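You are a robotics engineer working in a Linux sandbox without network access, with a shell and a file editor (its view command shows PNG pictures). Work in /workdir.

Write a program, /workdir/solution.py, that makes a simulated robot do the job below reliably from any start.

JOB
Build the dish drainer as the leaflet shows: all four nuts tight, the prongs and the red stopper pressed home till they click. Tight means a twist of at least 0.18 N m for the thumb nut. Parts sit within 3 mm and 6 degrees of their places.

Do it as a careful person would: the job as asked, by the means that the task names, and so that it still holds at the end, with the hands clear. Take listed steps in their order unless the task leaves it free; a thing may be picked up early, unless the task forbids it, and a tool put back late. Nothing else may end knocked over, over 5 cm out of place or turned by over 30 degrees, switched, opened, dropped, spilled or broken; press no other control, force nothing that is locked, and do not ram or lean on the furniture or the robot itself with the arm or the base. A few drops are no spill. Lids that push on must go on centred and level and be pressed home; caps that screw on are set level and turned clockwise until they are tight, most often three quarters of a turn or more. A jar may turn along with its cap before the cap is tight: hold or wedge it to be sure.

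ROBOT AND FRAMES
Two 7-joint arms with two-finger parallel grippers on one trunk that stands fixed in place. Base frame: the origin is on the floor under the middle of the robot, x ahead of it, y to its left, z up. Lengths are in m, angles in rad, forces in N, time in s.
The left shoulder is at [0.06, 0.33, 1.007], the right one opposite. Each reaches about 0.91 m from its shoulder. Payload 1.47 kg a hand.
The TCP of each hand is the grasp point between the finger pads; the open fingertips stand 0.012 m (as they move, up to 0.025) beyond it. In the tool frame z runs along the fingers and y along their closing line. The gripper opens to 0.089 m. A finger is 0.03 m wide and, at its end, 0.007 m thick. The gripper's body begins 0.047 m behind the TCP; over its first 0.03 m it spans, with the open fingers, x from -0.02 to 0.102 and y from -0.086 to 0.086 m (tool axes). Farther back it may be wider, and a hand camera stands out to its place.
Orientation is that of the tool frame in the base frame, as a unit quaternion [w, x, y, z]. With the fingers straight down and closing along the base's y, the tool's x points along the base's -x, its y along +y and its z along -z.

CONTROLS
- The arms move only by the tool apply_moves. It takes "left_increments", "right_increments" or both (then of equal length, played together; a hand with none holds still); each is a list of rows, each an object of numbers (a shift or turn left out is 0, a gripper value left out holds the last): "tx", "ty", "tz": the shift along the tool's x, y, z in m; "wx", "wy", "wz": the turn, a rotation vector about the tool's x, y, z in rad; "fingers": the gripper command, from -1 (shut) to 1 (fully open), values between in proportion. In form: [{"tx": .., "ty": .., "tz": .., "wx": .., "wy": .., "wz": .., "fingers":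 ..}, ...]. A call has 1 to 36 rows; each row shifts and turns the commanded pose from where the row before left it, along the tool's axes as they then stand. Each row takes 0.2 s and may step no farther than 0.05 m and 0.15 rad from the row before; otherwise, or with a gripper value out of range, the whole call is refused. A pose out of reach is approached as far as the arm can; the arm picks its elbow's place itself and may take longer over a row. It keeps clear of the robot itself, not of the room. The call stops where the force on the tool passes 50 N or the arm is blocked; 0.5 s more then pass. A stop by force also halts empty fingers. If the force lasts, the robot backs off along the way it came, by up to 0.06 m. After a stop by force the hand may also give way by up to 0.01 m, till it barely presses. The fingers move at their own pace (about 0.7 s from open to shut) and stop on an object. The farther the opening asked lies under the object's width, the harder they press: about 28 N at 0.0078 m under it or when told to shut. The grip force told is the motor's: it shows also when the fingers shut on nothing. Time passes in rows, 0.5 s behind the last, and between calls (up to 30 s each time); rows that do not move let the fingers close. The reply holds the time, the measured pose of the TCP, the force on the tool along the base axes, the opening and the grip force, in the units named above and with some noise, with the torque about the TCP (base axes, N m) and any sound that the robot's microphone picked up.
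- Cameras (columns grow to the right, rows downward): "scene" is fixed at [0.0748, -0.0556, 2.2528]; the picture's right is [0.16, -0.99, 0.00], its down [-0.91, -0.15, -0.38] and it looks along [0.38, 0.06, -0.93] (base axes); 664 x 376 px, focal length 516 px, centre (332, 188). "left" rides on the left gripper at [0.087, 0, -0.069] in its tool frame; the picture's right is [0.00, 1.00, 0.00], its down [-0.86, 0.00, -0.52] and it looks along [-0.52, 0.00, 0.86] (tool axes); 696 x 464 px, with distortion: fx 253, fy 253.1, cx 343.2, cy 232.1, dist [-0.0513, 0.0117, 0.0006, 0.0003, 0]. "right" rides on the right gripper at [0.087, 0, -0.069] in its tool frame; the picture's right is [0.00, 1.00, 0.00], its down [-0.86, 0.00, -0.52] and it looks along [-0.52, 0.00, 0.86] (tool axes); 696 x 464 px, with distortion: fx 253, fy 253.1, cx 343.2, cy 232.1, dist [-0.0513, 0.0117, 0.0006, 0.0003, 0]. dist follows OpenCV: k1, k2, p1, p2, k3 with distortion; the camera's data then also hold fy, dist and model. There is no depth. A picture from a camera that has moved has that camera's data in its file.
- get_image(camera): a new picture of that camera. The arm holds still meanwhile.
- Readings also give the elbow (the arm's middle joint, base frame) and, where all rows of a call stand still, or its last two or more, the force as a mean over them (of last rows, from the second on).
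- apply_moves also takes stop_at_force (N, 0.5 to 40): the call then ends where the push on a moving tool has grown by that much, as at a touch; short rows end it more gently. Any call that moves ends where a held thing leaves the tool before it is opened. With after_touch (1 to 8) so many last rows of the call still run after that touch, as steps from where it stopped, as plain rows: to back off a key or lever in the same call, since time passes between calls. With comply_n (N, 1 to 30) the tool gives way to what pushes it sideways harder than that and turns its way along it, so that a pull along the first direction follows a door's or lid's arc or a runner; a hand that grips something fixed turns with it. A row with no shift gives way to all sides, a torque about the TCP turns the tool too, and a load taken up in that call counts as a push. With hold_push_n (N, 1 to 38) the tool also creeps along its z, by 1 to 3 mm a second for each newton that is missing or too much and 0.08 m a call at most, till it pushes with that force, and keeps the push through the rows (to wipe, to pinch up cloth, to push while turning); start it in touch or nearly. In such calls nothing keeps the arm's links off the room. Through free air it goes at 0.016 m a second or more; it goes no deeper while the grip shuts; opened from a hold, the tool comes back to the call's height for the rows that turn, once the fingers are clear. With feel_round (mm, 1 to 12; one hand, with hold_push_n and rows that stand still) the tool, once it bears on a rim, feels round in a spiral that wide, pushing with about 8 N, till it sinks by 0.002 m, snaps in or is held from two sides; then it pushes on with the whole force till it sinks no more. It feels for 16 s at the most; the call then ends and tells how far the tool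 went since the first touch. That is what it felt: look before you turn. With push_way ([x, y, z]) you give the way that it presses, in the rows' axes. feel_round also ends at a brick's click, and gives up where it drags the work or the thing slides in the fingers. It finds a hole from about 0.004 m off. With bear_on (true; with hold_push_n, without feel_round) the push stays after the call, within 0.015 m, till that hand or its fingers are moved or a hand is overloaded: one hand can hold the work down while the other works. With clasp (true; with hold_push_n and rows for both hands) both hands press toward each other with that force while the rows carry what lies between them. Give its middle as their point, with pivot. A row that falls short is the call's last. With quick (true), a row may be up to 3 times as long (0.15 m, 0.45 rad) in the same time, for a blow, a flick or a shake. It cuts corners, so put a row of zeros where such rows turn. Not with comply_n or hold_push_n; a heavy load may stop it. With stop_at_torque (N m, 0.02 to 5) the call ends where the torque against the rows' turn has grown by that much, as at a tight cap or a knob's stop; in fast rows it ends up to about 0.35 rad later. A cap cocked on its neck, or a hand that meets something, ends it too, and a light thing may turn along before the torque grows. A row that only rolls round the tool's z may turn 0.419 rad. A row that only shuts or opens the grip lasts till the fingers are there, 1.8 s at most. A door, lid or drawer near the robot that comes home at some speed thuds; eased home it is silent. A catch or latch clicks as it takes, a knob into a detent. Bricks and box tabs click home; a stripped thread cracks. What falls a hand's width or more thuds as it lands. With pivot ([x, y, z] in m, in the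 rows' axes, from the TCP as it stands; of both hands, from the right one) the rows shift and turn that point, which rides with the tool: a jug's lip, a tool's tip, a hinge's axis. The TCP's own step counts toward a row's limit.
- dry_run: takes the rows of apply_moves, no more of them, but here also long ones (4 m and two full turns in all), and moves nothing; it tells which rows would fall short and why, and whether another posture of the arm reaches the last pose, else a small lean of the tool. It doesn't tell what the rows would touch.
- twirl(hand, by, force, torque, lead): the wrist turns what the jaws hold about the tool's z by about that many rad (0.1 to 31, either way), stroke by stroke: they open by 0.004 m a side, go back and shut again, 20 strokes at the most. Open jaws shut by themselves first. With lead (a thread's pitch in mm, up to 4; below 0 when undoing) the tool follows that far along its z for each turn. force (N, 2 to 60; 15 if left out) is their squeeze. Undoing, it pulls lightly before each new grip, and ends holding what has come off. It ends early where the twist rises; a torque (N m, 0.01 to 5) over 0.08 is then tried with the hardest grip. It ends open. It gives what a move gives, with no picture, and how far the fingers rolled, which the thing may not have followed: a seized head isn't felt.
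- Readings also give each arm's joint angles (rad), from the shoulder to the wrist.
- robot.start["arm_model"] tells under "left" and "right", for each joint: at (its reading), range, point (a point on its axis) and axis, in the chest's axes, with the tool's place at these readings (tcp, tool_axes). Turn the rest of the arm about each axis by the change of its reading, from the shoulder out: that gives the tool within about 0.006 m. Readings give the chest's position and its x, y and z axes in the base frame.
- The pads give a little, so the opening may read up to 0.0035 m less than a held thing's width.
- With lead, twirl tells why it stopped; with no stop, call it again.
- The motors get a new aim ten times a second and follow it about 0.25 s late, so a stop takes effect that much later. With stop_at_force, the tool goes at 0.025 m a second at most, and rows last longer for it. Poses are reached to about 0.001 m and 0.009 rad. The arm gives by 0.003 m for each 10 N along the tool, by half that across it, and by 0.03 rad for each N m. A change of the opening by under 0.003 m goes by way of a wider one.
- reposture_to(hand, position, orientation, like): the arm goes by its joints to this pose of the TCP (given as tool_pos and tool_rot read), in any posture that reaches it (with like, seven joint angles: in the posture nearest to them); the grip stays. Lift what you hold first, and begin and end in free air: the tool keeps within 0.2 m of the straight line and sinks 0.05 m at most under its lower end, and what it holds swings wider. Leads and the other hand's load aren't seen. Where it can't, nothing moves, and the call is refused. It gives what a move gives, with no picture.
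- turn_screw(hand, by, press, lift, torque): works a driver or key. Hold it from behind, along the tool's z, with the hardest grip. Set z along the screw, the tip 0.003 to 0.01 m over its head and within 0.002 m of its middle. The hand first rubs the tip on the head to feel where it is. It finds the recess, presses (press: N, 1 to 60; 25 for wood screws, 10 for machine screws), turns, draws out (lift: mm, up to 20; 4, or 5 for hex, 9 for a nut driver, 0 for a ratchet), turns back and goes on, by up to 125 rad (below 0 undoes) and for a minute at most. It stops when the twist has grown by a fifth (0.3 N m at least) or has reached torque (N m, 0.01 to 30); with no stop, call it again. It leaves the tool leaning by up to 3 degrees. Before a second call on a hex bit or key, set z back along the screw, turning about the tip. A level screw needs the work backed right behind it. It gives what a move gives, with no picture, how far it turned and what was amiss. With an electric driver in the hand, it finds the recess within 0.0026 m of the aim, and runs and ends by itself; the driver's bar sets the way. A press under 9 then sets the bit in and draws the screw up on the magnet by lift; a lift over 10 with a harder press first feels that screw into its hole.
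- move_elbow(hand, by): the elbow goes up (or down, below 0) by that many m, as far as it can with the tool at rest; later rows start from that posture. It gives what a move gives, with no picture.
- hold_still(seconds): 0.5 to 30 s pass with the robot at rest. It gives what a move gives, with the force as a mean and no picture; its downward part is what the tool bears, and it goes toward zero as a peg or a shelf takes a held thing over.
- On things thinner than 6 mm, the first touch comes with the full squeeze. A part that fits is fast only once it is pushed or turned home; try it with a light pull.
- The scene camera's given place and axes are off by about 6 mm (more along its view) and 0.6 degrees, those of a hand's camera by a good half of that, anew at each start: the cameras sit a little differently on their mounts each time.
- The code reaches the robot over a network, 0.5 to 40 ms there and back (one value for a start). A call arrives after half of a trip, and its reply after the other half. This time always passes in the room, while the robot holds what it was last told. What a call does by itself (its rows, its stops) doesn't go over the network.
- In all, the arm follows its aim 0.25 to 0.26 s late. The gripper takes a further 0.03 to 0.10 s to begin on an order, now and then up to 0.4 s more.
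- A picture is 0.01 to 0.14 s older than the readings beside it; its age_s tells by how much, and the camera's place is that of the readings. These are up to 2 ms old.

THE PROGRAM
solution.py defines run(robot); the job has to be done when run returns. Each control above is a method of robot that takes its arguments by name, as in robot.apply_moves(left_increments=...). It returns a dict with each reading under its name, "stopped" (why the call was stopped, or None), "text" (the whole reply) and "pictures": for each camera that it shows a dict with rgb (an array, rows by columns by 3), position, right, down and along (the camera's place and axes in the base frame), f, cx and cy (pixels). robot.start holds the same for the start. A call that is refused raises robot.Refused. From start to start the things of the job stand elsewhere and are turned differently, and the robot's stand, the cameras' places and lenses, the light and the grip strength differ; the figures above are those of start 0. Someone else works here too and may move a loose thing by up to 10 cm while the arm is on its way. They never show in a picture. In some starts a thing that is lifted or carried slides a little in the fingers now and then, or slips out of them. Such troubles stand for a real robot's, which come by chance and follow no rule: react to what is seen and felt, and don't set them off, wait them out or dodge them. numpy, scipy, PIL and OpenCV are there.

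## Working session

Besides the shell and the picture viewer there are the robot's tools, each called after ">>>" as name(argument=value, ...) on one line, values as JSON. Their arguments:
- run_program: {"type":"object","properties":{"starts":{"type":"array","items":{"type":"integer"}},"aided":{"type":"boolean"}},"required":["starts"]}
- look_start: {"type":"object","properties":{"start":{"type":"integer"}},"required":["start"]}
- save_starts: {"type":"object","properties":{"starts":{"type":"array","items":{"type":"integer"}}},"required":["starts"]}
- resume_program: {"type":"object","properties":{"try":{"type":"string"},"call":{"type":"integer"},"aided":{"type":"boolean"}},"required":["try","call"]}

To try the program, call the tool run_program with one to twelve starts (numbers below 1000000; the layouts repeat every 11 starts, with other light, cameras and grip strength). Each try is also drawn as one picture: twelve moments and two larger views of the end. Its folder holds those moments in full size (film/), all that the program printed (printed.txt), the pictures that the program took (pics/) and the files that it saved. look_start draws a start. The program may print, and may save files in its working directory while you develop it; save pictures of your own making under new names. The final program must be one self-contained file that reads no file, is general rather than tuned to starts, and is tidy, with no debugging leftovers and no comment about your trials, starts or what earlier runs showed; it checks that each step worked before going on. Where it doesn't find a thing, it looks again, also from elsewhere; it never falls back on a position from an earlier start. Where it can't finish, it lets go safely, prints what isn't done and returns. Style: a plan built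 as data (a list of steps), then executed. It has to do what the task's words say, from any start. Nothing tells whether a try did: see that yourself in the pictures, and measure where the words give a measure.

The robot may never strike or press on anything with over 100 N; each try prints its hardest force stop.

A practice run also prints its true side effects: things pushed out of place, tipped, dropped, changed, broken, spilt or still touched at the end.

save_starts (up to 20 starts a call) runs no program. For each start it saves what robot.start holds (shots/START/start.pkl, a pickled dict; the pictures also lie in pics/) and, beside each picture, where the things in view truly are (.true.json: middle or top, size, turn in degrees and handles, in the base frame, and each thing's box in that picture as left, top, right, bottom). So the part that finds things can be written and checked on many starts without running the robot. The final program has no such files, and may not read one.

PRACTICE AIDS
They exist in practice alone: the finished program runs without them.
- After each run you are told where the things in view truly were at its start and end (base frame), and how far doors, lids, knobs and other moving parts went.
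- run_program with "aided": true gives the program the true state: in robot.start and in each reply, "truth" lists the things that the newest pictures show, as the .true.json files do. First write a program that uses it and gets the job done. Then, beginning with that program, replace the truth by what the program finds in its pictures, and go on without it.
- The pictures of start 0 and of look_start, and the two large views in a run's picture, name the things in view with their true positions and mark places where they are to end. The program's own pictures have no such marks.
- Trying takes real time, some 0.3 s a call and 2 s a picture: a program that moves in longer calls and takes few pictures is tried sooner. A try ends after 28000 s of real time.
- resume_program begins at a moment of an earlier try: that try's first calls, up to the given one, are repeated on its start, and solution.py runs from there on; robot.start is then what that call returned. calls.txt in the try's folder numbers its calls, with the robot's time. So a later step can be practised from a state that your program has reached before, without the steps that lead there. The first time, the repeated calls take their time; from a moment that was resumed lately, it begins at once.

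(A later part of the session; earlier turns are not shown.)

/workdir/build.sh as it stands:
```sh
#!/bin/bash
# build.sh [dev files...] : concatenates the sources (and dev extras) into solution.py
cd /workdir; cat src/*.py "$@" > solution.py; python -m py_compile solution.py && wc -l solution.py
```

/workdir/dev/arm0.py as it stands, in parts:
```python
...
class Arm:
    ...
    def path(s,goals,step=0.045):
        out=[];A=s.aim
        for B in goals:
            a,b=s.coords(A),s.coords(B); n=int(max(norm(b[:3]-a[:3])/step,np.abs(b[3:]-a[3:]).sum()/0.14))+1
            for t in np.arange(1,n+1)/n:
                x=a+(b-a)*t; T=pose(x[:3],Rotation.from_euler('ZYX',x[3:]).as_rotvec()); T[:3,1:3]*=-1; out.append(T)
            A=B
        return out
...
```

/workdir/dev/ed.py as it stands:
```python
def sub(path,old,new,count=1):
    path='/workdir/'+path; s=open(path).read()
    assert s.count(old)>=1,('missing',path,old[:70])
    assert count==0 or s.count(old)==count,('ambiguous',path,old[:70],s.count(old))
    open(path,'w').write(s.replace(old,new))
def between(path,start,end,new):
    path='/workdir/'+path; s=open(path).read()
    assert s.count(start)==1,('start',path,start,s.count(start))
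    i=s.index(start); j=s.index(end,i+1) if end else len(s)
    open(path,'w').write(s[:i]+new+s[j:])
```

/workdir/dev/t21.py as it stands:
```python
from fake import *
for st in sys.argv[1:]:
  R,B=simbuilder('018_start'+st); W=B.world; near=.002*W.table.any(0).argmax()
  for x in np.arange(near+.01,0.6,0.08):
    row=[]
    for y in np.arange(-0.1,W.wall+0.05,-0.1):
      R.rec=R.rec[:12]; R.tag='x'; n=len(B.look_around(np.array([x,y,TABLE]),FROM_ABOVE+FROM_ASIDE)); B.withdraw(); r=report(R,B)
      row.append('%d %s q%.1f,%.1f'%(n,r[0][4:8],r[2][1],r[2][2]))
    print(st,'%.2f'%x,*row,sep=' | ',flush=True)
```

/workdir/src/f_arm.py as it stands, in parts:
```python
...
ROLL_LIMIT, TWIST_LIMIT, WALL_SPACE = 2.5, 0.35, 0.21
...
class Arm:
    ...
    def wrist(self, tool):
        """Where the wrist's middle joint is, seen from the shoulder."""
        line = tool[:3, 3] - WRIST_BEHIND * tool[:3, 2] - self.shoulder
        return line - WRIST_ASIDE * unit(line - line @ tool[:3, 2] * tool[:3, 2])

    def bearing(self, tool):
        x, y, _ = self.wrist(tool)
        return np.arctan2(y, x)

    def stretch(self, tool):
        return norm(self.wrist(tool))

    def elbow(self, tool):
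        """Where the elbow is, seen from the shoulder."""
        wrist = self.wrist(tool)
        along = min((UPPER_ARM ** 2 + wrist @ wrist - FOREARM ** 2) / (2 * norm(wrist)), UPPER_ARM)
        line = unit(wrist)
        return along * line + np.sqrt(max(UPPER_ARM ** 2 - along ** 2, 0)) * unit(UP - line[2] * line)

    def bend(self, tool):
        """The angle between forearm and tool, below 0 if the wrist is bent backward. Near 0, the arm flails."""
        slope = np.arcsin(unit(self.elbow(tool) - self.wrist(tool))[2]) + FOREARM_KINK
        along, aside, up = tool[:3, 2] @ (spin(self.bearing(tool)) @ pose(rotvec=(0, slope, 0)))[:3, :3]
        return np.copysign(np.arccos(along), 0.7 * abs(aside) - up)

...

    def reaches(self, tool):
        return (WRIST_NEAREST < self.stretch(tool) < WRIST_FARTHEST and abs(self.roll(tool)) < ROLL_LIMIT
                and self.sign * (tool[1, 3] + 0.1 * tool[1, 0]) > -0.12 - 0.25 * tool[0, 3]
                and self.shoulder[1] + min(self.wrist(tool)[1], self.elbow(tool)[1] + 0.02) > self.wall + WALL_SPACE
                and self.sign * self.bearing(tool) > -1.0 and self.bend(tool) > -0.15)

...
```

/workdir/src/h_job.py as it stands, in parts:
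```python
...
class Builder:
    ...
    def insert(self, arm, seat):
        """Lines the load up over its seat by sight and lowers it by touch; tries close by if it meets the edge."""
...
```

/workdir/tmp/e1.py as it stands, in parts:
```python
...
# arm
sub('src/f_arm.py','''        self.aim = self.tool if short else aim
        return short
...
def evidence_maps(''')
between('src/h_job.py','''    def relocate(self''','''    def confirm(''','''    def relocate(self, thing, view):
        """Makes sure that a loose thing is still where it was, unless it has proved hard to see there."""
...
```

```bash
cd /workdir; cat > tmp/e2.py <<'E'
import sys; sys.path.insert(0,'dev')
from ed import *
sub('src/h_job.py','arm.bend(tool) > 0.2 and arm.stretch(tool) > 0.23 \\','arm.bend(tool) > 0.2 \\')
sub('src/f_arm.py','''                and self.shoulder[1] + min(self.wrist(tool)[1], self.elbow(tool)[1] + 0.02) > self.wall + WALL_SPACE
                and self.sign * self.bearing(tool) > -1.0 and self.bend(tool) > -0.15)''','''                and self.sign * self.bearing(tool) > -1.0 and self.bend(tool) > -0.15 and self.clears_wall(tool))''')
sub('src/f_arm.py','''    def reaches(self''','''    def clears_wall(self, tool):
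        """Whether the arm keeps away from what hangs on the wall, even if its elbow swings out somewhat."""
        x, y, _ = self.elbow(tool)
        return self.shoulder[1] + min(self.wrist(tool)[1], y + 0.04 - 0.4 * abs(x)) > self.wall + WALL_SPACE

    def reaches(self''')
E
python tmp/e2.py; cd dev; sed -i 's/near+.01,0.6,0.08/near+.01,0.4,0.05/' t21.py; python t21.py 183 & python t12b.py 183 179 178 181; wait
```

```text
183 | 0.22 | 7 0.13 q0.7,0.6 | 6 0.11 q0.7,0.4 | 7 0.09 q0.7,0.7 | 8 0.12 q0.7,0.6 | 8 0.10 q0.7,0.6
183 | 0.27 | 7 0.13 q0.7,0.4 | 7 0.12 q0.7,0.6 | 8 0.10 q0.7,0.7 | 8 0.12 q0.7,0.5 | 7 0.10 q0.7,0.5
183 | 0.32 | 8 0.12 q0.7,0.5 | 8 0.11 q0.7,0.6 | 8 0.12 q0.7,0.6 | 8 0.14 q0.7,0.5 | 8 0.10 q0.7,0.6
183 | 0.37 | 8 0.14 q0.7,0.5 | 8 0.12 q0.7,0.6 | 8 0.15 q0.7,0.4 | 8 0.14 q0.7,0.6 | 8 0.11 q0.7,0.5
183 v6 v8 v8 rL1 rL1 nL0t9 nL0t9 nL0t9 nL2/-4t9 hR0 hR1 hR1 hR1 hR1 hR1 pR0 >35,-43 sR8/-4 gR0/2 pR0 pL0 pL0/-2 pL2/-4llllll gap 0.08 examine qmax [0.9 0.9 0.7 2.8] j6 0.40 12s
179 v8 v8 v8 rL1 rL1 nL1t9 nL1t9 nL2t9 nL2t9 hR0 hR1 hR1 hR1 hR1 hR2 sR0 gR0/2 pR0/2 pL0 pL0 pL1/3llllll gap 0.10 examine qmax [1.4 0.8 0.8 2.4] j6 0.30 14s
178 v8 v8 v8 rL1 rL1 nL1t9 nL1t9 nL2/3t9 nL2/3t9 hR1 hR1 hR1 hR1 hR1 hR1 sR0 gR0/2 pR2/6 pL0 pL0 pL0llllll gap 0.11 prong qmax [1.  0.6 1.3 2.9] j6 0.25 11s
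181 v8 v8 v8 rL1 rL1/2 nL1t9 nL1/2t9 nL1/-1t9 nL1/2t9 hR1/1 hR1 hR1 hR1 hR1 hR1 sR2 gR0/2 pL0 pL0 pL0 pL1/3llllll gap 0.11 around qmax [1.1 0.6 0.8 2.7] j6 0.35 9s
```

```bash
cd /workdir; python - <<'E'
import sys; sys.path.insert(0,'dev')
from ed import *
sub('src/h_job.py','arm.bend(tool) > 0.2 \\','arm.bend(tool) > 0.2 and arm.stretch(tool) > 0.22 \\')
E
cd dev; python t12b.py 183; cd ..; ./build.sh dev/harness.py
```

```text
183 v6 v8 v8 rL1 rL1 nL0t9 nL0t9 nL0t9 nL2/-4t9 hR0 hR1 hR1 hR1 hR1 hR1 pR0 >35,-43 sR8/-4 gR0/2 pR0 pL0 pL0/-2 pL2/-4llllll gap 0.11 examine qmax [0.9 0.9 0.7 2.8] j6 0.40 10s
1910 solution.py
```

>>> run_program(starts=[188,189,190,191,192,193,194,195,196,197,198], aided=true)

```text
start 188: the program ran to its end; ended at 1623 s after 1126 calls; force stops 0; side effects: none; picture: runs/019_start188/film.png
truly, at the start (base frame, m): drainer base middle [0.699, -0.097, 0.764], turned -89.0 degrees; beech rail middle [0.645, 0.15, 0.752], turned 0.0 degrees; beech rail middle [0.645, 0.205, 0.752], turned 0.0 degrees; plate hoop middle [0.72, -0.316, 0.791], turned -90.0 degrees; plate hoop middle [0.72, -0.355, 0.791], turned -90.0 degrees; plate hoop middle [0.72, -0.392, 0.791], turned -90.0 degrees; plate hoop middle [0.72, -0.431, 0.791], turned -90.0 degrees; plate hoop middle [0.72, -0.468, 0.791], turned -90.0 degrees; plate hoop middle [0.72, -0.506, 0.791], turned -90.0 degrees; cutlery cup middle [0.783, -0.604, 0.784], turned -87.0 degrees; cutlery cup middle [0.522, -0.481, 0.788], turned 103.0 degrees; thumb nut middle [0.521, 0.283, 0.752], turned -70.0 degrees; thumb nut middle [0.834, 0.335, 0.748], turned -48.0 degrees; thumb nut middle [0.574, 0.268, 0.752], turned -95.0 degrees; thumb nut middle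 [0.504, 0.397, 0.748], turned 154.0 degrees; glass prong middle [0.486, -0.065, 0.783], turned 179.0 degrees
truly, at the end (base frame, m): drainer base middle [0.627, -0.092, 0.764], turned -88.0 degrees; beech rail middle [0.707, -0.053, 0.768], turned 92.0 degrees; beech rail middle [0.597, -0.057, 0.768], turned -88.0 degrees; plate hoop middle [0.654, -0.105, 0.807], turned -88.0 degrees; plate hoop middle [0.656, -0.13, 0.807], turned -87.0 degrees; plate hoop middle [0.65, 0.02, 0.807], turned -87.0 degrees; plate hoop middle [0.65, -0.011, 0.807], turned -88.0 degrees; plate hoop middle [0.651, -0.041, 0.807], turned -88.0 degrees; plate hoop middle [0.653, -0.07, 0.807], turned -87.0 degrees; cutlery cup middle [0.703, -0.216, 0.792], turned -40.0 degrees; cutlery cup middle [0.622, -0.219, 0.792], turned 133.0 degrees; thumb nut middle [0.593, 0.053, 0.784], turned -113.0 degrees; thumb nut middle [0.601, -0.167, 0.784], turned -106.0 degrees; thumb nut middle [0.703, 0.057, 0.784], turned -141.0 degrees; thumb nut middle [0.711, -0.163, 0.784], turned -48.0 degrees; glass prong middle [0.542, -0.135, 0.792], turned 164.0 degrees
#174 nut 1 of 4: fingers missed nut
#307 nut 2 of 4: load slipped out of fingers
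#647 hoop 1 of 6: hoop met nothing at its place
#799 hoop 5 of 6: hoop isn't where it was
#1038 straightening hoop 5: hoop still leans
#1068 straightening hoop 3: hoop still leans
#1126 The dish drainer is built.

start 189: the program ran to its end; ended at 1387 s after 955 calls; force stops 0; side effects: none; picture: runs/019_start189/film.png
truly, at the start (base frame, m): drainer base middle [0.535, 0.057, 0.764], turned -93.0 degrees; beech rail middle [0.545, 0.3, 0.752], turned 0.0 degrees; beech rail middle [0.545, 0.355, 0.752], turned 0.0 degrees; plate hoop middle [0.62, -0.167, 0.791], turned -90.0 degrees; plate hoop middle [0.62, -0.205, 0.791], turned -90.0 degrees; plate hoop middle [0.62, -0.243, 0.791], turned -90.0 degrees; plate hoop middle [0.62, -0.281, 0.791], turned -90.0 degrees; plate hoop middle [0.62, -0.319, 0.791], turned -90.0 degrees; plate hoop middle [0.62, -0.357, 0.791], turned -90.0 degrees; cutlery cup middle [0.544, -0.461, 0.784], turned -151.0 degrees; cutlery cup middle [0.853, -0.269, 0.784], turned -172.0 degrees; thumb nut middle [0.467, 0.468, 0.752], turned 51.0 degrees; thumb nut middle [0.738, 0.289, 0.748], turned -149.0 degrees; thumb nut middle [0.804, 0.437, 0.748], turned -145.0 degrees; thumb nut middle [0.518, 0.491, 0.752], turned 72.0 degrees; glass prong middle [0.369, 0.266, 0.783], turned 130.0 degrees
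truly, at the end (base frame, m): drainer base middle [0.53, 0.055, 0.764], turned -93.0 degrees; beech rail middle [0.504, 0.093, 0.768], turned -93.0 degrees; beech rail middle [0.614, 0.088, 0.768], turned -93.0 degrees; plate hoop middle [0.555, 0.015, 0.807], turned -92.0 degrees; plate hoop middle [0.557, 0.045, 0.807], turned -92.0 degrees; plate hoop middle [0.559, 0.075, 0.807], turned -92.0 degrees; plate hoop middle [0.56, 0.107, 0.807], turned -92.0 degrees; plate hoop middle [0.563, 0.165, 0.807], turned -92.0 degrees; plate hoop middle [0.561, 0.135, 0.807], turned -92.0 degrees; cutlery cup middle [0.596, -0.075, 0.792], turned -78.0 degrees; cutlery cup middle [0.513, -0.071, 0.792], turned -174.0 degrees; thumb nut middle [0.62, 0.197, 0.784], turned -43.0 degrees; thumb nut middle [0.608, -0.023, 0.784], turned 161.0 degrees; thumb nut middle [0.51, 0.203, 0.784], turned 135.0 degrees; thumb nut middle [0.498, -0.017, 0.784], turned -86.0 degrees; glass prong middle [0.446, 0.1, 0.792], turned 113.0 degrees
#558 hoop 3 of 6: hoop met nothing at its place
#572 hoop 3 of 6: hoop isn't where it was
#955 The dish drainer is built.

start 190: the program ran to its end; ended at 1350 s after 940 calls; force stops 0; side effects: none; picture: runs/019_start190/film.png
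truly, at the start (base frame, m): drainer base middle [0.484, -0.002, 0.764], turned 6.0 degrees; beech rail middle [0.495, 0.2, 0.752], turned 0.0 degrees; beech rail middle [0.495, 0.255, 0.752], turned 0.0 degrees; plate hoop middle [0.59, -0.26, 0.791], turned -93.0 degrees; plate hoop middle [0.588, -0.298, 0.791], turned -93.0 degrees; plate hoop middle [0.586, -0.336, 0.791], turned -93.0 degrees; plate hoop middle [0.585, -0.374, 0.791], turned -93.0 degrees; plate hoop middle [0.583, -0.412, 0.791], turned -93.0 degrees; plate hoop middle [0.581, -0.45, 0.791], turned -93.0 degrees; cutlery cup middle [0.475, -0.344, 0.788], turned 178.0 degrees; cutlery cup middle [0.548, -0.562, 0.784], turned 170.0 degrees; thumb nut middle [0.525, 0.473, 0.748], turned 13.0 degrees; thumb nut middle [0.663, 0.397, 0.748], turned 151.0 degrees; thumb nut middle [0.367, 0.312, 0.752], turned 84.0 degrees; thumb nut middle [0.501, 0.385, 0.752], turned -142.0 degrees; glass prong middle [0.628, 0.3, 0.787], turned 91.0 degrees
truly, at the end (base frame, m): drainer base middle [0.482, -0.004, 0.764], turned 6.0 degrees; beech rail middle [0.449, -0.035, 0.768], turned 6.0 degrees; beech rail middle [0.437, 0.074, 0.768], turned 6.0 degrees; plate hoop middle [0.368, 0.012, 0.807], turned 7.0 degrees; plate hoop middle [0.428, 0.018, 0.807], turned 7.0 degrees; plate hoop middle [0.398, 0.015, 0.807], turned 7.0 degrees; plate hoop middle [0.458, 0.021, 0.807], turned 7.0 degrees; plate hoop middle [0.487, 0.024, 0.807], turned 7.0 degrees; plate hoop middle [0.517, 0.027, 0.807], turned 7.0 degrees; cutlery cup middle [0.601, 0.08, 0.792], turned -151.0 degrees; cutlery cup middle [0.609, 0.0, 0.792], turned -113.0 degrees; thumb nut middle [0.328, 0.064, 0.784], turned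 -30.0 degrees; thumb nut middle [0.558, -0.024, 0.784], turned 105.0 degrees; thumb nut middle [0.547, 0.085, 0.784], turned 36.0 degrees; thumb nut middle [0.339, -0.046, 0.784], turned -128.0 degrees; glass prong middle [0.53, -0.085, 0.792], turned 51.0 degrees
#940 The dish drainer is built.

start 191: the program ran to its end; ended at 1528 s after 1087 calls; force stops 0; side effects: none; picture: runs/019_start191/film.png
truly, at the start (base frame, m): drainer base middle [0.682, 0.021, 0.764], turned -90.0 degrees; beech rail middle [0.645, 0.25, 0.752], turned 0.0 degrees; beech rail middle [0.645, 0.305, 0.752], turned 0.0 degrees; plate hoop middle [0.72, -0.216, 0.791], turned -90.0 degrees; plate hoop middle [0.72, -0.255, 0.791], turned -90.0 degrees; plate hoop middle [0.72, -0.292, 0.791], turned -90.0 degrees; plate hoop middle [0.72, -0.331, 0.791], turned -90.0 degrees; plate hoop middle [0.72, -0.368, 0.791], turned -90.0 degrees; plate hoop middle [0.72, -0.406, 0.791], turned -90.0 degrees; cutlery cup middle [0.504, -0.111, 0.784], turned -4.0 degrees; cutlery cup middle [0.612, -0.27, 0.788], turned 148.0 degrees; thumb nut middle [0.673, 0.433, 0.752], turned -29.0 degrees; thumb nut middle [0.469, 0.266, 0.748], turned 145.0 degrees; thumb nut middle [0.56, 0.375, 0.752], turned -53.0 degrees; thumb nut middle [0.655, 0.378, 0.752], turned 90.0 degrees; glass prong middle [0.462, 0.383, 0.783], turned -117.0 degrees
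truly, at the end (base frame, m): drainer base middle [0.621, 0.024, 0.764], turned -90.0 degrees; beech rail middle [0.593, 0.06, 0.768], turned -89.0 degrees; beech rail middle [0.703, 0.061, 0.768], turned -90.0 degrees; plate hoop middle [0.648, 0.045, 0.807], turned -89.0 degrees; plate hoop middle [0.648, 0.075, 0.807], turned -89.0 degrees; plate hoop middle [0.647, 0.136, 0.807], turned -89.0 degrees; plate hoop middle [0.648, 0.105, 0.807], turned -89.0 degrees; plate hoop middle [0.648, 0.016, 0.807], turned -89.0 degrees; plate hoop middle [0.648, -0.014, 0.807], turned -89.0 degrees; cutlery cup middle [0.695, -0.102, 0.792], turned -16.0 degrees; cutlery cup middle [0.613, -0.103, 0.792], turned 161.0 degrees; thumb nut middle [0.592, 0.17, 0.784], turned 37.0 degrees; thumb nut middle [0.594, -0.05, 0.784], turned 102.0 degrees; thumb nut middle [0.702, 0.17, 0.784], turned -86.0 degrees; thumb nut middle [0.704, -0.05, 0.784], turned 16.0 degrees; glass prong middle [0.535, 0.063, 0.792], turned -148.0 degrees
#387 nut 3 of 4: nut slid in fingers
#810 stopper 1 of 1: stopper wouldn't go into its place
#1087 The dish drainer is built.

start 192: the program ran to its end; ended at 1279 s after 902 calls; force stops 0; side effects: none; picture: runs/019_start192/film.png
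truly, at the start (base frame, m): drainer base middle [0.562, 0.059, 0.764], turned -87.0 degrees; beech rail middle [0.545, 0.3, 0.752], turned 0.0 degrees; beech rail middle [0.545, 0.355, 0.752], turned 0.0 degrees; plate hoop middle [0.62, -0.167, 0.791], turned -90.0 degrees; plate hoop middle [0.62, -0.205, 0.791], turned -90.0 degrees; plate hoop middle [0.62, -0.243, 0.791], turned -90.0 degrees; plate hoop middle [0.62, -0.281, 0.791], turned -90.0 degrees; plate hoop middle [0.62, -0.319, 0.791], turned -90.0 degrees; plate hoop middle [0.62, -0.357, 0.791], turned -90.0 degrees; cutlery cup middle [0.589, -0.459, 0.784], turned 168.0 degrees; cutlery cup middle [0.388, 0.136, 0.784], turned 90.0 degrees; thumb nut middle [0.528, 0.59, 0.748], turned 121.0 degrees; thumb nut middle [0.769, 0.349, 0.748], turned 48.0 degrees; thumb nut middle [0.629, 0.454, 0.752], turned -36.0 degrees; thumb nut middle [0.664, 0.403, 0.752], turned 151.0 degrees; glass prong middle [0.474, 0.586, 0.783], turned 65.0 degrees
truly, at the end (base frame, m): drainer base middle [0.561, 0.058, 0.764], turned -88.0 degrees; beech rail middle [0.642, 0.098, 0.768], turned -88.0 degrees; beech rail middle [0.532, 0.093, 0.768], turned -87.0 degrees; plate hoop middle [0.591, 0.021, 0.807], turned -87.0 degrees; plate hoop middle [0.589, 0.051, 0.807], turned -87.0 degrees; plate hoop middle [0.588, 0.08, 0.807], turned -87.0 degrees; plate hoop middle [0.586, 0.11, 0.807], turned -87.0 degrees; plate hoop middle [0.583, 0.171, 0.807], turned -87.0 degrees; plate hoop middle [0.585, 0.141, 0.807], turned -87.0 degrees; cutlery cup middle [0.639, -0.065, 0.792], turned -129.0 degrees; cutlery cup middle [0.557, -0.069, 0.792], turned 79.0 degrees; thumb nut middle [0.527, 0.203, 0.784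], turned 63.0 degrees; thumb nut middle [0.536, -0.017, 0.784], turned -36.0 degrees; thumb nut middle [0.636, 0.208, 0.784], turned -96.0 degrees; thumb nut middle [0.646, -0.012, 0.784], turned 116.0 degrees; glass prong middle [0.477, 0.015, 0.792], turned -8.0 degrees
#902 The dish drainer is built.

start 193: the program ran to its end; ended at 1583 s after 1078 calls; force stops 0; side effects: none; picture: runs/019_start193/film.png
truly, at the start (base frame, m): drainer base middle [0.635, -0.038, 0.764], turned -87.0 degrees; beech rail middle [0.595, 0.2, 0.752], turned 0.0 degrees; beech rail middle [0.595, 0.255, 0.752], turned 0.0 degrees; plate hoop middle [0.67, -0.266, 0.791], turned -90.0 degrees; plate hoop middle [0.67, -0.304, 0.791], turned -90.0 degrees; plate hoop middle [0.67, -0.343, 0.791], turned -90.0 degrees; plate hoop middle [0.67, -0.381, 0.791], turned -90.0 degrees; plate hoop middle [0.67, -0.418, 0.791], turned -90.0 degrees; plate hoop middle [0.67, -0.456, 0.791], turned -90.0 degrees; cutlery cup middle [0.554, -0.279, 0.788], turned 8.0 degrees; cutlery cup middle [0.447, -0.128, 0.784], turned 4.0 degrees; thumb nut middle [0.64, 0.463, 0.748], turned 127.0 degrees; thumb nut middle [0.478, 0.337, 0.752], turned 110.0 degrees; thumb nut middle [0.808, 0.345, 0.748], turned 177.0 degrees; thumb nut middle [0.491, 0.388, 0.752], turned 115.0 degrees; glass prong middle [0.628, 0.321, 0.787], turned -178.0 degrees
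truly, at the end (base frame, m): drainer base middle [0.596, -0.034, 0.764], turned -88.0 degrees; beech rail middle [0.567, 0.0, 0.768], turned -88.0 degrees; beech rail middle [0.676, 0.006, 0.768], turned -88.0 degrees; plate hoop middle [0.62, 0.048, 0.807], turned -86.0 degrees; plate hoop middle [0.618, 0.078, 0.807], turned -86.0 degrees; plate hoop middle [0.62, 0.018, 0.807], turned -86.0 degrees; plate hoop middle [0.621, -0.011, 0.807], turned -87.0 degrees; plate hoop middle [0.623, -0.042, 0.807], turned -86.0 degrees; plate hoop middle [0.625, -0.071, 0.807], turned -87.0 degrees; cutlery cup middle [0.674, -0.158, 0.792], turned -3.0 degrees; cutlery cup middle [0.592, -0.161, 0.792], turned 7.0 degrees; thumb nut middle [0.672, 0.115, 0.784], turned 98.0 degrees; thumb nut middle [0.562, 0.111, 0.784], turned 34.0 degrees; thumb nut middle [0.681, -0.105, 0.784], turned 119.0 degrees; thumb nut middle [0.571, -0.109, 0.784], turned -36.0 degrees; glass prong middle [0.512, -0.077, 0.792], turned 139.0 degrees
#108 rail 1 of 2: rail isn't where it was
#403 nut 3 of 4: nut slid in fingers
#448 nut 3 of 4: nut slid in fingers
#1078 The dish drainer is built.

start 194: the program ran to its end; ended at 1463 s after 1050 calls; force stops 0; side effects: none; picture: runs/019_start194/film.png
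truly, at the start (base frame, m): drainer base middle [0.448, 0.062, 0.764], turned -89.0 degrees; beech rail middle [0.395, 0.3, 0.752], turned 0.0 degrees; beech rail middle [0.395, 0.355, 0.752], turned 0.0 degrees; plate hoop middle [0.47, -0.167, 0.791], turned -90.0 degrees; plate hoop middle [0.47, -0.205, 0.791], turned -90.0 degrees; plate hoop middle [0.47, -0.243, 0.791], turned -90.0 degrees; plate hoop middle [0.47, -0.281, 0.791], turned -90.0 degrees; plate hoop middle [0.47, -0.319, 0.791], turned -90.0 degrees; plate hoop middle [0.47, -0.357, 0.791], turned -90.0 degrees; cutlery cup middle [0.529, -0.443, 0.784], turned 177.0 degrees; cutlery cup middle [0.352, -0.269, 0.788], turned -169.0 degrees; thumb nut middle [0.363, 0.413, 0.752], turned -44.0 degrees; thumb nut middle [0.675, 0.434, 0.748], turned 108.0 degrees; thumb nut middle [0.21, 0.205, 0.748], turned -88.0 degrees; thumb nut middle [0.266, 0.582, 0.748], turned -57.0 degrees; glass prong middle [0.219, 0.353, 0.783], turned -17.0 degrees
truly, at the end (base frame, m): drainer base middle [0.446, 0.061, 0.764], turned -89.0 degrees; beech rail middle [0.417, 0.097, 0.768], turned -89.0 degrees; beech rail middle [0.527, 0.099, 0.768], turned -89.0 degrees; plate hoop middle [0.474, 0.023, 0.807], turned -88.0 degrees; plate hoop middle [0.474, 0.052, 0.807], turned -88.0 degrees; plate hoop middle [0.473, 0.083, 0.807], turned -88.0 degrees; plate hoop middle [0.473, 0.113, 0.807], turned -88.0 degrees; plate hoop middle [0.471, 0.173, 0.807], turned -88.0 degrees; plate hoop middle [0.472, 0.143, 0.807], turned -88.0 degrees; cutlery cup middle [0.521, -0.065, 0.792], turned -137.0 degrees; cutlery cup middle [0.438, -0.065, 0.792], turned -155.0 degrees; thumb nut middle [0.525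, 0.209, 0.784], turned -88.0 degrees; thumb nut middle [0.529, -0.011, 0.784], turned 49.0 degrees; thumb nut middle [0.419, -0.013, 0.784], turned -103.0 degrees; thumb nut middle [0.415, 0.207, 0.784], turned -138.0 degrees; glass prong middle [0.358, 0.18, 0.792], turned -151.0 degrees
#92 rail 1 of 2: rail wouldn't go into its place
#662 stopper 1 of 1: right arm fell short: stopped in row 5 (righ
#678 stopper 1 of 1: right arm fell short: stopped in row 6 (righ
#694 stopper 1 of 1: right arm fell short: stopped in row 7 (righ
#1050 The dish drainer is built.

start 195: the program ran to its end; ended at 1575 s after 1015 calls; force stops 0; side effects: none; picture: runs/019_start195/film.png
truly, at the start (base frame, m): drainer base middle [0.593, 0.051, 0.764], turned -89.0 degrees; beech rail middle [0.545, 0.3, 0.752], turned 0.0 degrees; beech rail middle [0.545, 0.355, 0.752], turned 0.0 degrees; plate hoop middle [0.62, -0.166, 0.791], turned -90.0 degrees; plate hoop middle [0.62, -0.205, 0.791], turned -90.0 degrees; plate hoop middle [0.62, -0.243, 0.791], turned -90.0 degrees; plate hoop middle [0.62, -0.281, 0.791], turned -90.0 degrees; plate hoop middle [0.62, -0.318, 0.791], turned -90.0 degrees; plate hoop middle [0.62, -0.356, 0.791], turned -90.0 degrees; cutlery cup middle [0.398, 0.049, 0.784], turned -14.0 degrees; cutlery cup middle [0.584, -0.438, 0.784], turned -67.0 degrees; thumb nut middle [0.375, 0.33, 0.748], turned 71.0 degrees; thumb nut middle [0.504, 0.445, 0.752], turned -54.0 degrees; thumb nut middle [0.417, 0.161, 0.748], turned -75.0 degrees; thumb nut middle [0.596, 0.576, 0.748], turned 51.0 degrees; glass prong middle [0.569, 0.485, 0.787], turned -4.0 degrees
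truly, at the end (base frame, m): drainer base middle [0.593, 0.052, 0.764], turned -89.0 degrees; beech rail middle [0.675, 0.117, 0.781], turned -89.0 degrees; beech rail middle [0.649, 0.092, 0.763], turned -102.0 degrees; plate hoop middle [0.62, -0.166, 0.791], turned -90.0 degrees; plate hoop middle [0.62, -0.205, 0.791], turned -90.0 degrees; plate hoop middle [0.62, -0.243, 0.791], turned -90.0 degrees; plate hoop middle [0.62, -0.281, 0.791], turned -90.0 degrees; plate hoop middle [0.62, -0.318, 0.791], turned -90.0 degrees; plate hoop middle [0.62, -0.356, 0.791], turned -90.0 degrees; cutlery cup middle [0.398, 0.049, 0.784], turned -14.0 degrees; cutlery cup middle [0.584, -0.438, 0.784], turned -67.0 degrees; thumb nut middle [0.375, 0.33, 0.748], turned 71.0 degrees; thumb nut middle [0.504, 0.445, 0.752], turned -54.0 degrees; thumb nut middle [0.417, 0.161, 0.748], turned -75.0 degrees; thumb nut middle [0.596, 0.576, 0.748], turned 51.0 degrees; glass prong middle [0.569, 0.485, 0.787], turned -4.0 degrees
#186 rail 1 of 2: rail wouldn't go into its place
#296 rail 1 of 2: a rail isn't in its place
#369 rail 1 of 2: rail wouldn't go into its place
#474 rail 1 of 2: a rail isn't in its place
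#628 rail 1 of 2: no loose rail was found
#756 rail 1 of 2: no loose rail was found
#884 rail 1 of 2: no loose rail was found
#1012 rail 1 of 2: no loose rail was found
#1015 Not done: rail 1 of 2, rail 2 of 2, nut 1 of 4, tightening n

start 196: the program ran to its end; ended at 1682 s after 1220 calls; force stops 0; side effects: none; picture: runs/019_start196/film.png
truly, at the start (base frame, m): drainer base middle [0.678, 0.055, 0.764], turned -87.0 degrees; beech rail middle [0.645, 0.3, 0.752], turned 0.0 degrees; beech rail middle [0.645, 0.355, 0.752], turned 0.0 degrees; plate hoop middle [0.724, -0.181, 0.791], turned -91.0 degrees; plate hoop middle [0.723, -0.219, 0.791], turned -91.0 degrees; plate hoop middle [0.723, -0.257, 0.791], turned -91.0 degrees; plate hoop middle [0.723, -0.295, 0.791], turned -91.0 degrees; plate hoop middle [0.722, -0.333, 0.791], turned -91.0 degrees; plate hoop middle [0.722, -0.371, 0.791], turned -91.0 degrees; cutlery cup middle [0.491, -0.004, 0.784], turned 14.0 degrees; cutlery cup middle [0.605, -0.222, 0.788], turned -50.0 degrees; thumb nut middle [0.497, 0.114, 0.748], turned -5.0 degrees; thumb nut middle [0.501, 0.215, 0.748], turned 97.0 degrees; thumb nut middle [0.459, 0.421, 0.748], turned -38.0 degrees; thumb nut middle [0.675, 0.438, 0.752], turned -81.0 degrees; glass prong middle [0.517, 0.569, 0.783], turned -74.0 degrees
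truly, at the end (base frame, m): drainer base middle [0.597, 0.057, 0.764], turned -86.0 degrees; beech rail middle [0.567, 0.091, 0.768], turned -86.0 degrees; beech rail middle [0.677, 0.099, 0.768], turned -86.0 degrees; plate hoop middle [0.623, 0.08, 0.807], turned -85.0 degrees; plate hoop middle [0.621, 0.111, 0.807], turned -85.0 degrees; plate hoop middle [0.619, 0.141, 0.807], turned -85.0 degrees; plate hoop middle [0.616, 0.17, 0.807], turned -85.0 degrees; plate hoop middle [0.626, 0.02, 0.807], turned -85.0 degrees; plate hoop middle [0.624, 0.051, 0.807], turned -85.0 degrees; cutlery cup middle [0.678, -0.064, 0.792], turned -10.0 degrees; cutlery cup middle [0.595, -0.069, 0.792], turned -49.0 degrees; thumb nut middle [0.56, 0.201, 0.784], turned -3.0 degrees; thumb nut middle [0.669, 0.209, 0.784], turned 87.0 degrees; thumb nut middle [0.574, -0.018, 0.784], turned -95.0 degrees; thumb nut middle [0.684, -0.011, 0.784], turned -166.0 degrees; glass prong middle [0.514, 0.012, 0.792], turned -145.0 degrees
#670 hoop 2 of 6: hoop met nothing at its place
#780 hoop 6 of 6: hoop isn't where it was
#1220 The dish drainer is built.

start 197: the program ran to its end; ended at 1305 s after 882 calls; force stops 0; side effects: none; picture: runs/019_start197/film.png
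truly, at the start (base frame, m): drainer base middle [0.647, 0.001, 0.764], turned -89.0 degrees; beech rail middle [0.583, 0.298, 0.752], turned -176.0 degrees; beech rail middle [0.415, 0.308, 0.748], turned 93.0 degrees; plate hoop middle [0.67, -0.216, 0.791], turned -90.0 degrees; plate hoop middle [0.67, -0.255, 0.791], turned -90.0 degrees; plate hoop middle [0.67, -0.293, 0.791], turned -90.0 degrees; plate hoop middle [0.67, -0.331, 0.791], turned -90.0 degrees; plate hoop middle [0.67, -0.368, 0.791], turned -90.0 degrees; plate hoop middle [0.67, -0.406, 0.791], turned -90.0 degrees; cutlery cup middle [0.538, -0.487, 0.784], turned 143.0 degrees; cutlery cup middle [0.442, -0.021, 0.784], turned -18.0 degrees; thumb nut middle [0.679, 0.376, 0.752], turned 65.0 degrees; thumb nut middle [0.471, 0.245, 0.752], turned 149.0 degrees; thumb nut middle [0.625, 0.512, 0.748], turned -16.0 degrees; thumb nut middle [0.678, 0.427, 0.752], turned -60.0 degrees; glass prong middle [0.84, 0.324, 0.783], turned 119.0 degrees
truly, at the end (base frame, m): drainer base middle [0.616, 0.003, 0.764], turned -89.0 degrees; beech rail middle [0.697, 0.04, 0.768], turned 91.0 degrees; beech rail middle [0.587, 0.038, 0.768], turned -89.0 degrees; plate hoop middle [0.642, 0.025, 0.807], turned -88.0 degrees; plate hoop middle [0.642, 0.054, 0.807], turned -88.0 degrees; plate hoop middle [0.641, 0.115, 0.807], turned -88.0 degrees; plate hoop middle [0.642, 0.085, 0.807], turned -88.0 degrees; plate hoop middle [0.643, -0.006, 0.807], turned -88.0 degrees; plate hoop middle [0.644, -0.035, 0.807], turned -88.0 degrees; cutlery cup middle [0.691, -0.123, 0.792], turned 175.0 degrees; cutlery cup middle [0.609, -0.124, 0.792], turned -46.0 degrees; thumb nut middle [0.7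, -0.069, 0.784], turned 2.0 degrees; thumb nut middle [0.585, 0.148, 0.784], turned 75.0 degrees; thumb nut middle [0.695, 0.151, 0.784], turned -97.0 degrees; thumb nut middle [0.59, -0.071, 0.784], turned 139.0 degrees; glass prong middle [0.527, 0.121, 0.792], turned 135.0 degrees
#218 nut 2 of 4: nut isn't where it was
#882 The dish drainer is built.

start 198: the program ran to its end; ended at 1410 s after 970 calls; force stops 0; side effects: none; picture: runs/019_start198/film.png
truly, at the start (base frame, m): drainer base middle [0.584, -0.036, 0.764], turned -177.0 degrees; beech rail middle [0.595, 0.25, 0.752], turned 0.0 degrees; beech rail middle [0.595, 0.305, 0.752], turned 0.0 degrees; plate hoop middle [0.67, -0.217, 0.791], turned -90.0 degrees; plate hoop middle [0.67, -0.254, 0.791], turned -90.0 degrees; plate hoop middle [0.67, -0.292, 0.791], turned -90.0 degrees; plate hoop middle [0.67, -0.33, 0.791], turned -90.0 degrees; plate hoop middle [0.67, -0.368, 0.791], turned -90.0 degrees; plate hoop middle [0.67, -0.406, 0.791], turned -90.0 degrees; cutlery cup middle [0.538, -0.287, 0.788], turned -19.0 degrees; cutlery cup middle [0.69, -0.469, 0.784], turned 4.0 degrees; thumb nut middle [0.575, 0.15, 0.748], turned -174.0 degrees; thumb nut middle [0.884, 0.334, 0.748], turned 58.0 degrees; thumb nut middle [0.513, 0.131, 0.748], turned -117.0 degrees; thumb nut middle [0.453, 0.158, 0.748], turned 57.0 degrees; glass prong middle [0.507, 0.532, 0.783], turned 154.0 degrees
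truly, at the end (base frame, m): drainer base middle [0.542, -0.031, 0.764], turned -177.0 degrees; beech rail middle [0.576, -0.001, 0.768], turned 3.0 degrees; beech rail middle [0.583, -0.11, 0.768], turned 3.0 degrees; plate hoop middle [0.505, -0.06, 0.807], turned 5.0 degrees; plate hoop middle [0.535, -0.058, 0.807], turned 5.0 degrees; plate hoop middle [0.565, -0.056, 0.807], turned 5.0 degrees; plate hoop middle [0.594, -0.054, 0.807], turned 5.0 degrees; plate hoop middle [0.654, -0.051, 0.807], turned 5.0 degrees; plate hoop middle [0.624, -0.053, 0.807], turned 5.0 degrees; cutlery cup middle [0.419, -0.11, 0.792], turned 15.0 degrees; cutlery cup middle [0.415, -0.028, 0.792], turned -54.0 degrees; thumb nut middle [0.473, -0.117, 0.784], turned 144.0 degrees; thumb nut middle [0.466, -0.007, 0.784], turned 39.0 degrees; thumb nut middle [0.686, 0.006, 0.784], turned -88.0 degrees; thumb nut middle [0.693, -0.104, 0.784], turned 42.0 degrees; glass prong middle [0.657, 0.062, 0.792], turned 98.0 degrees
#429 nut 4 of 4: nut slid in fingers
#768 pink cup 1 of 1: pink cup isn't where it was
#970 The dish drainer is built.
```

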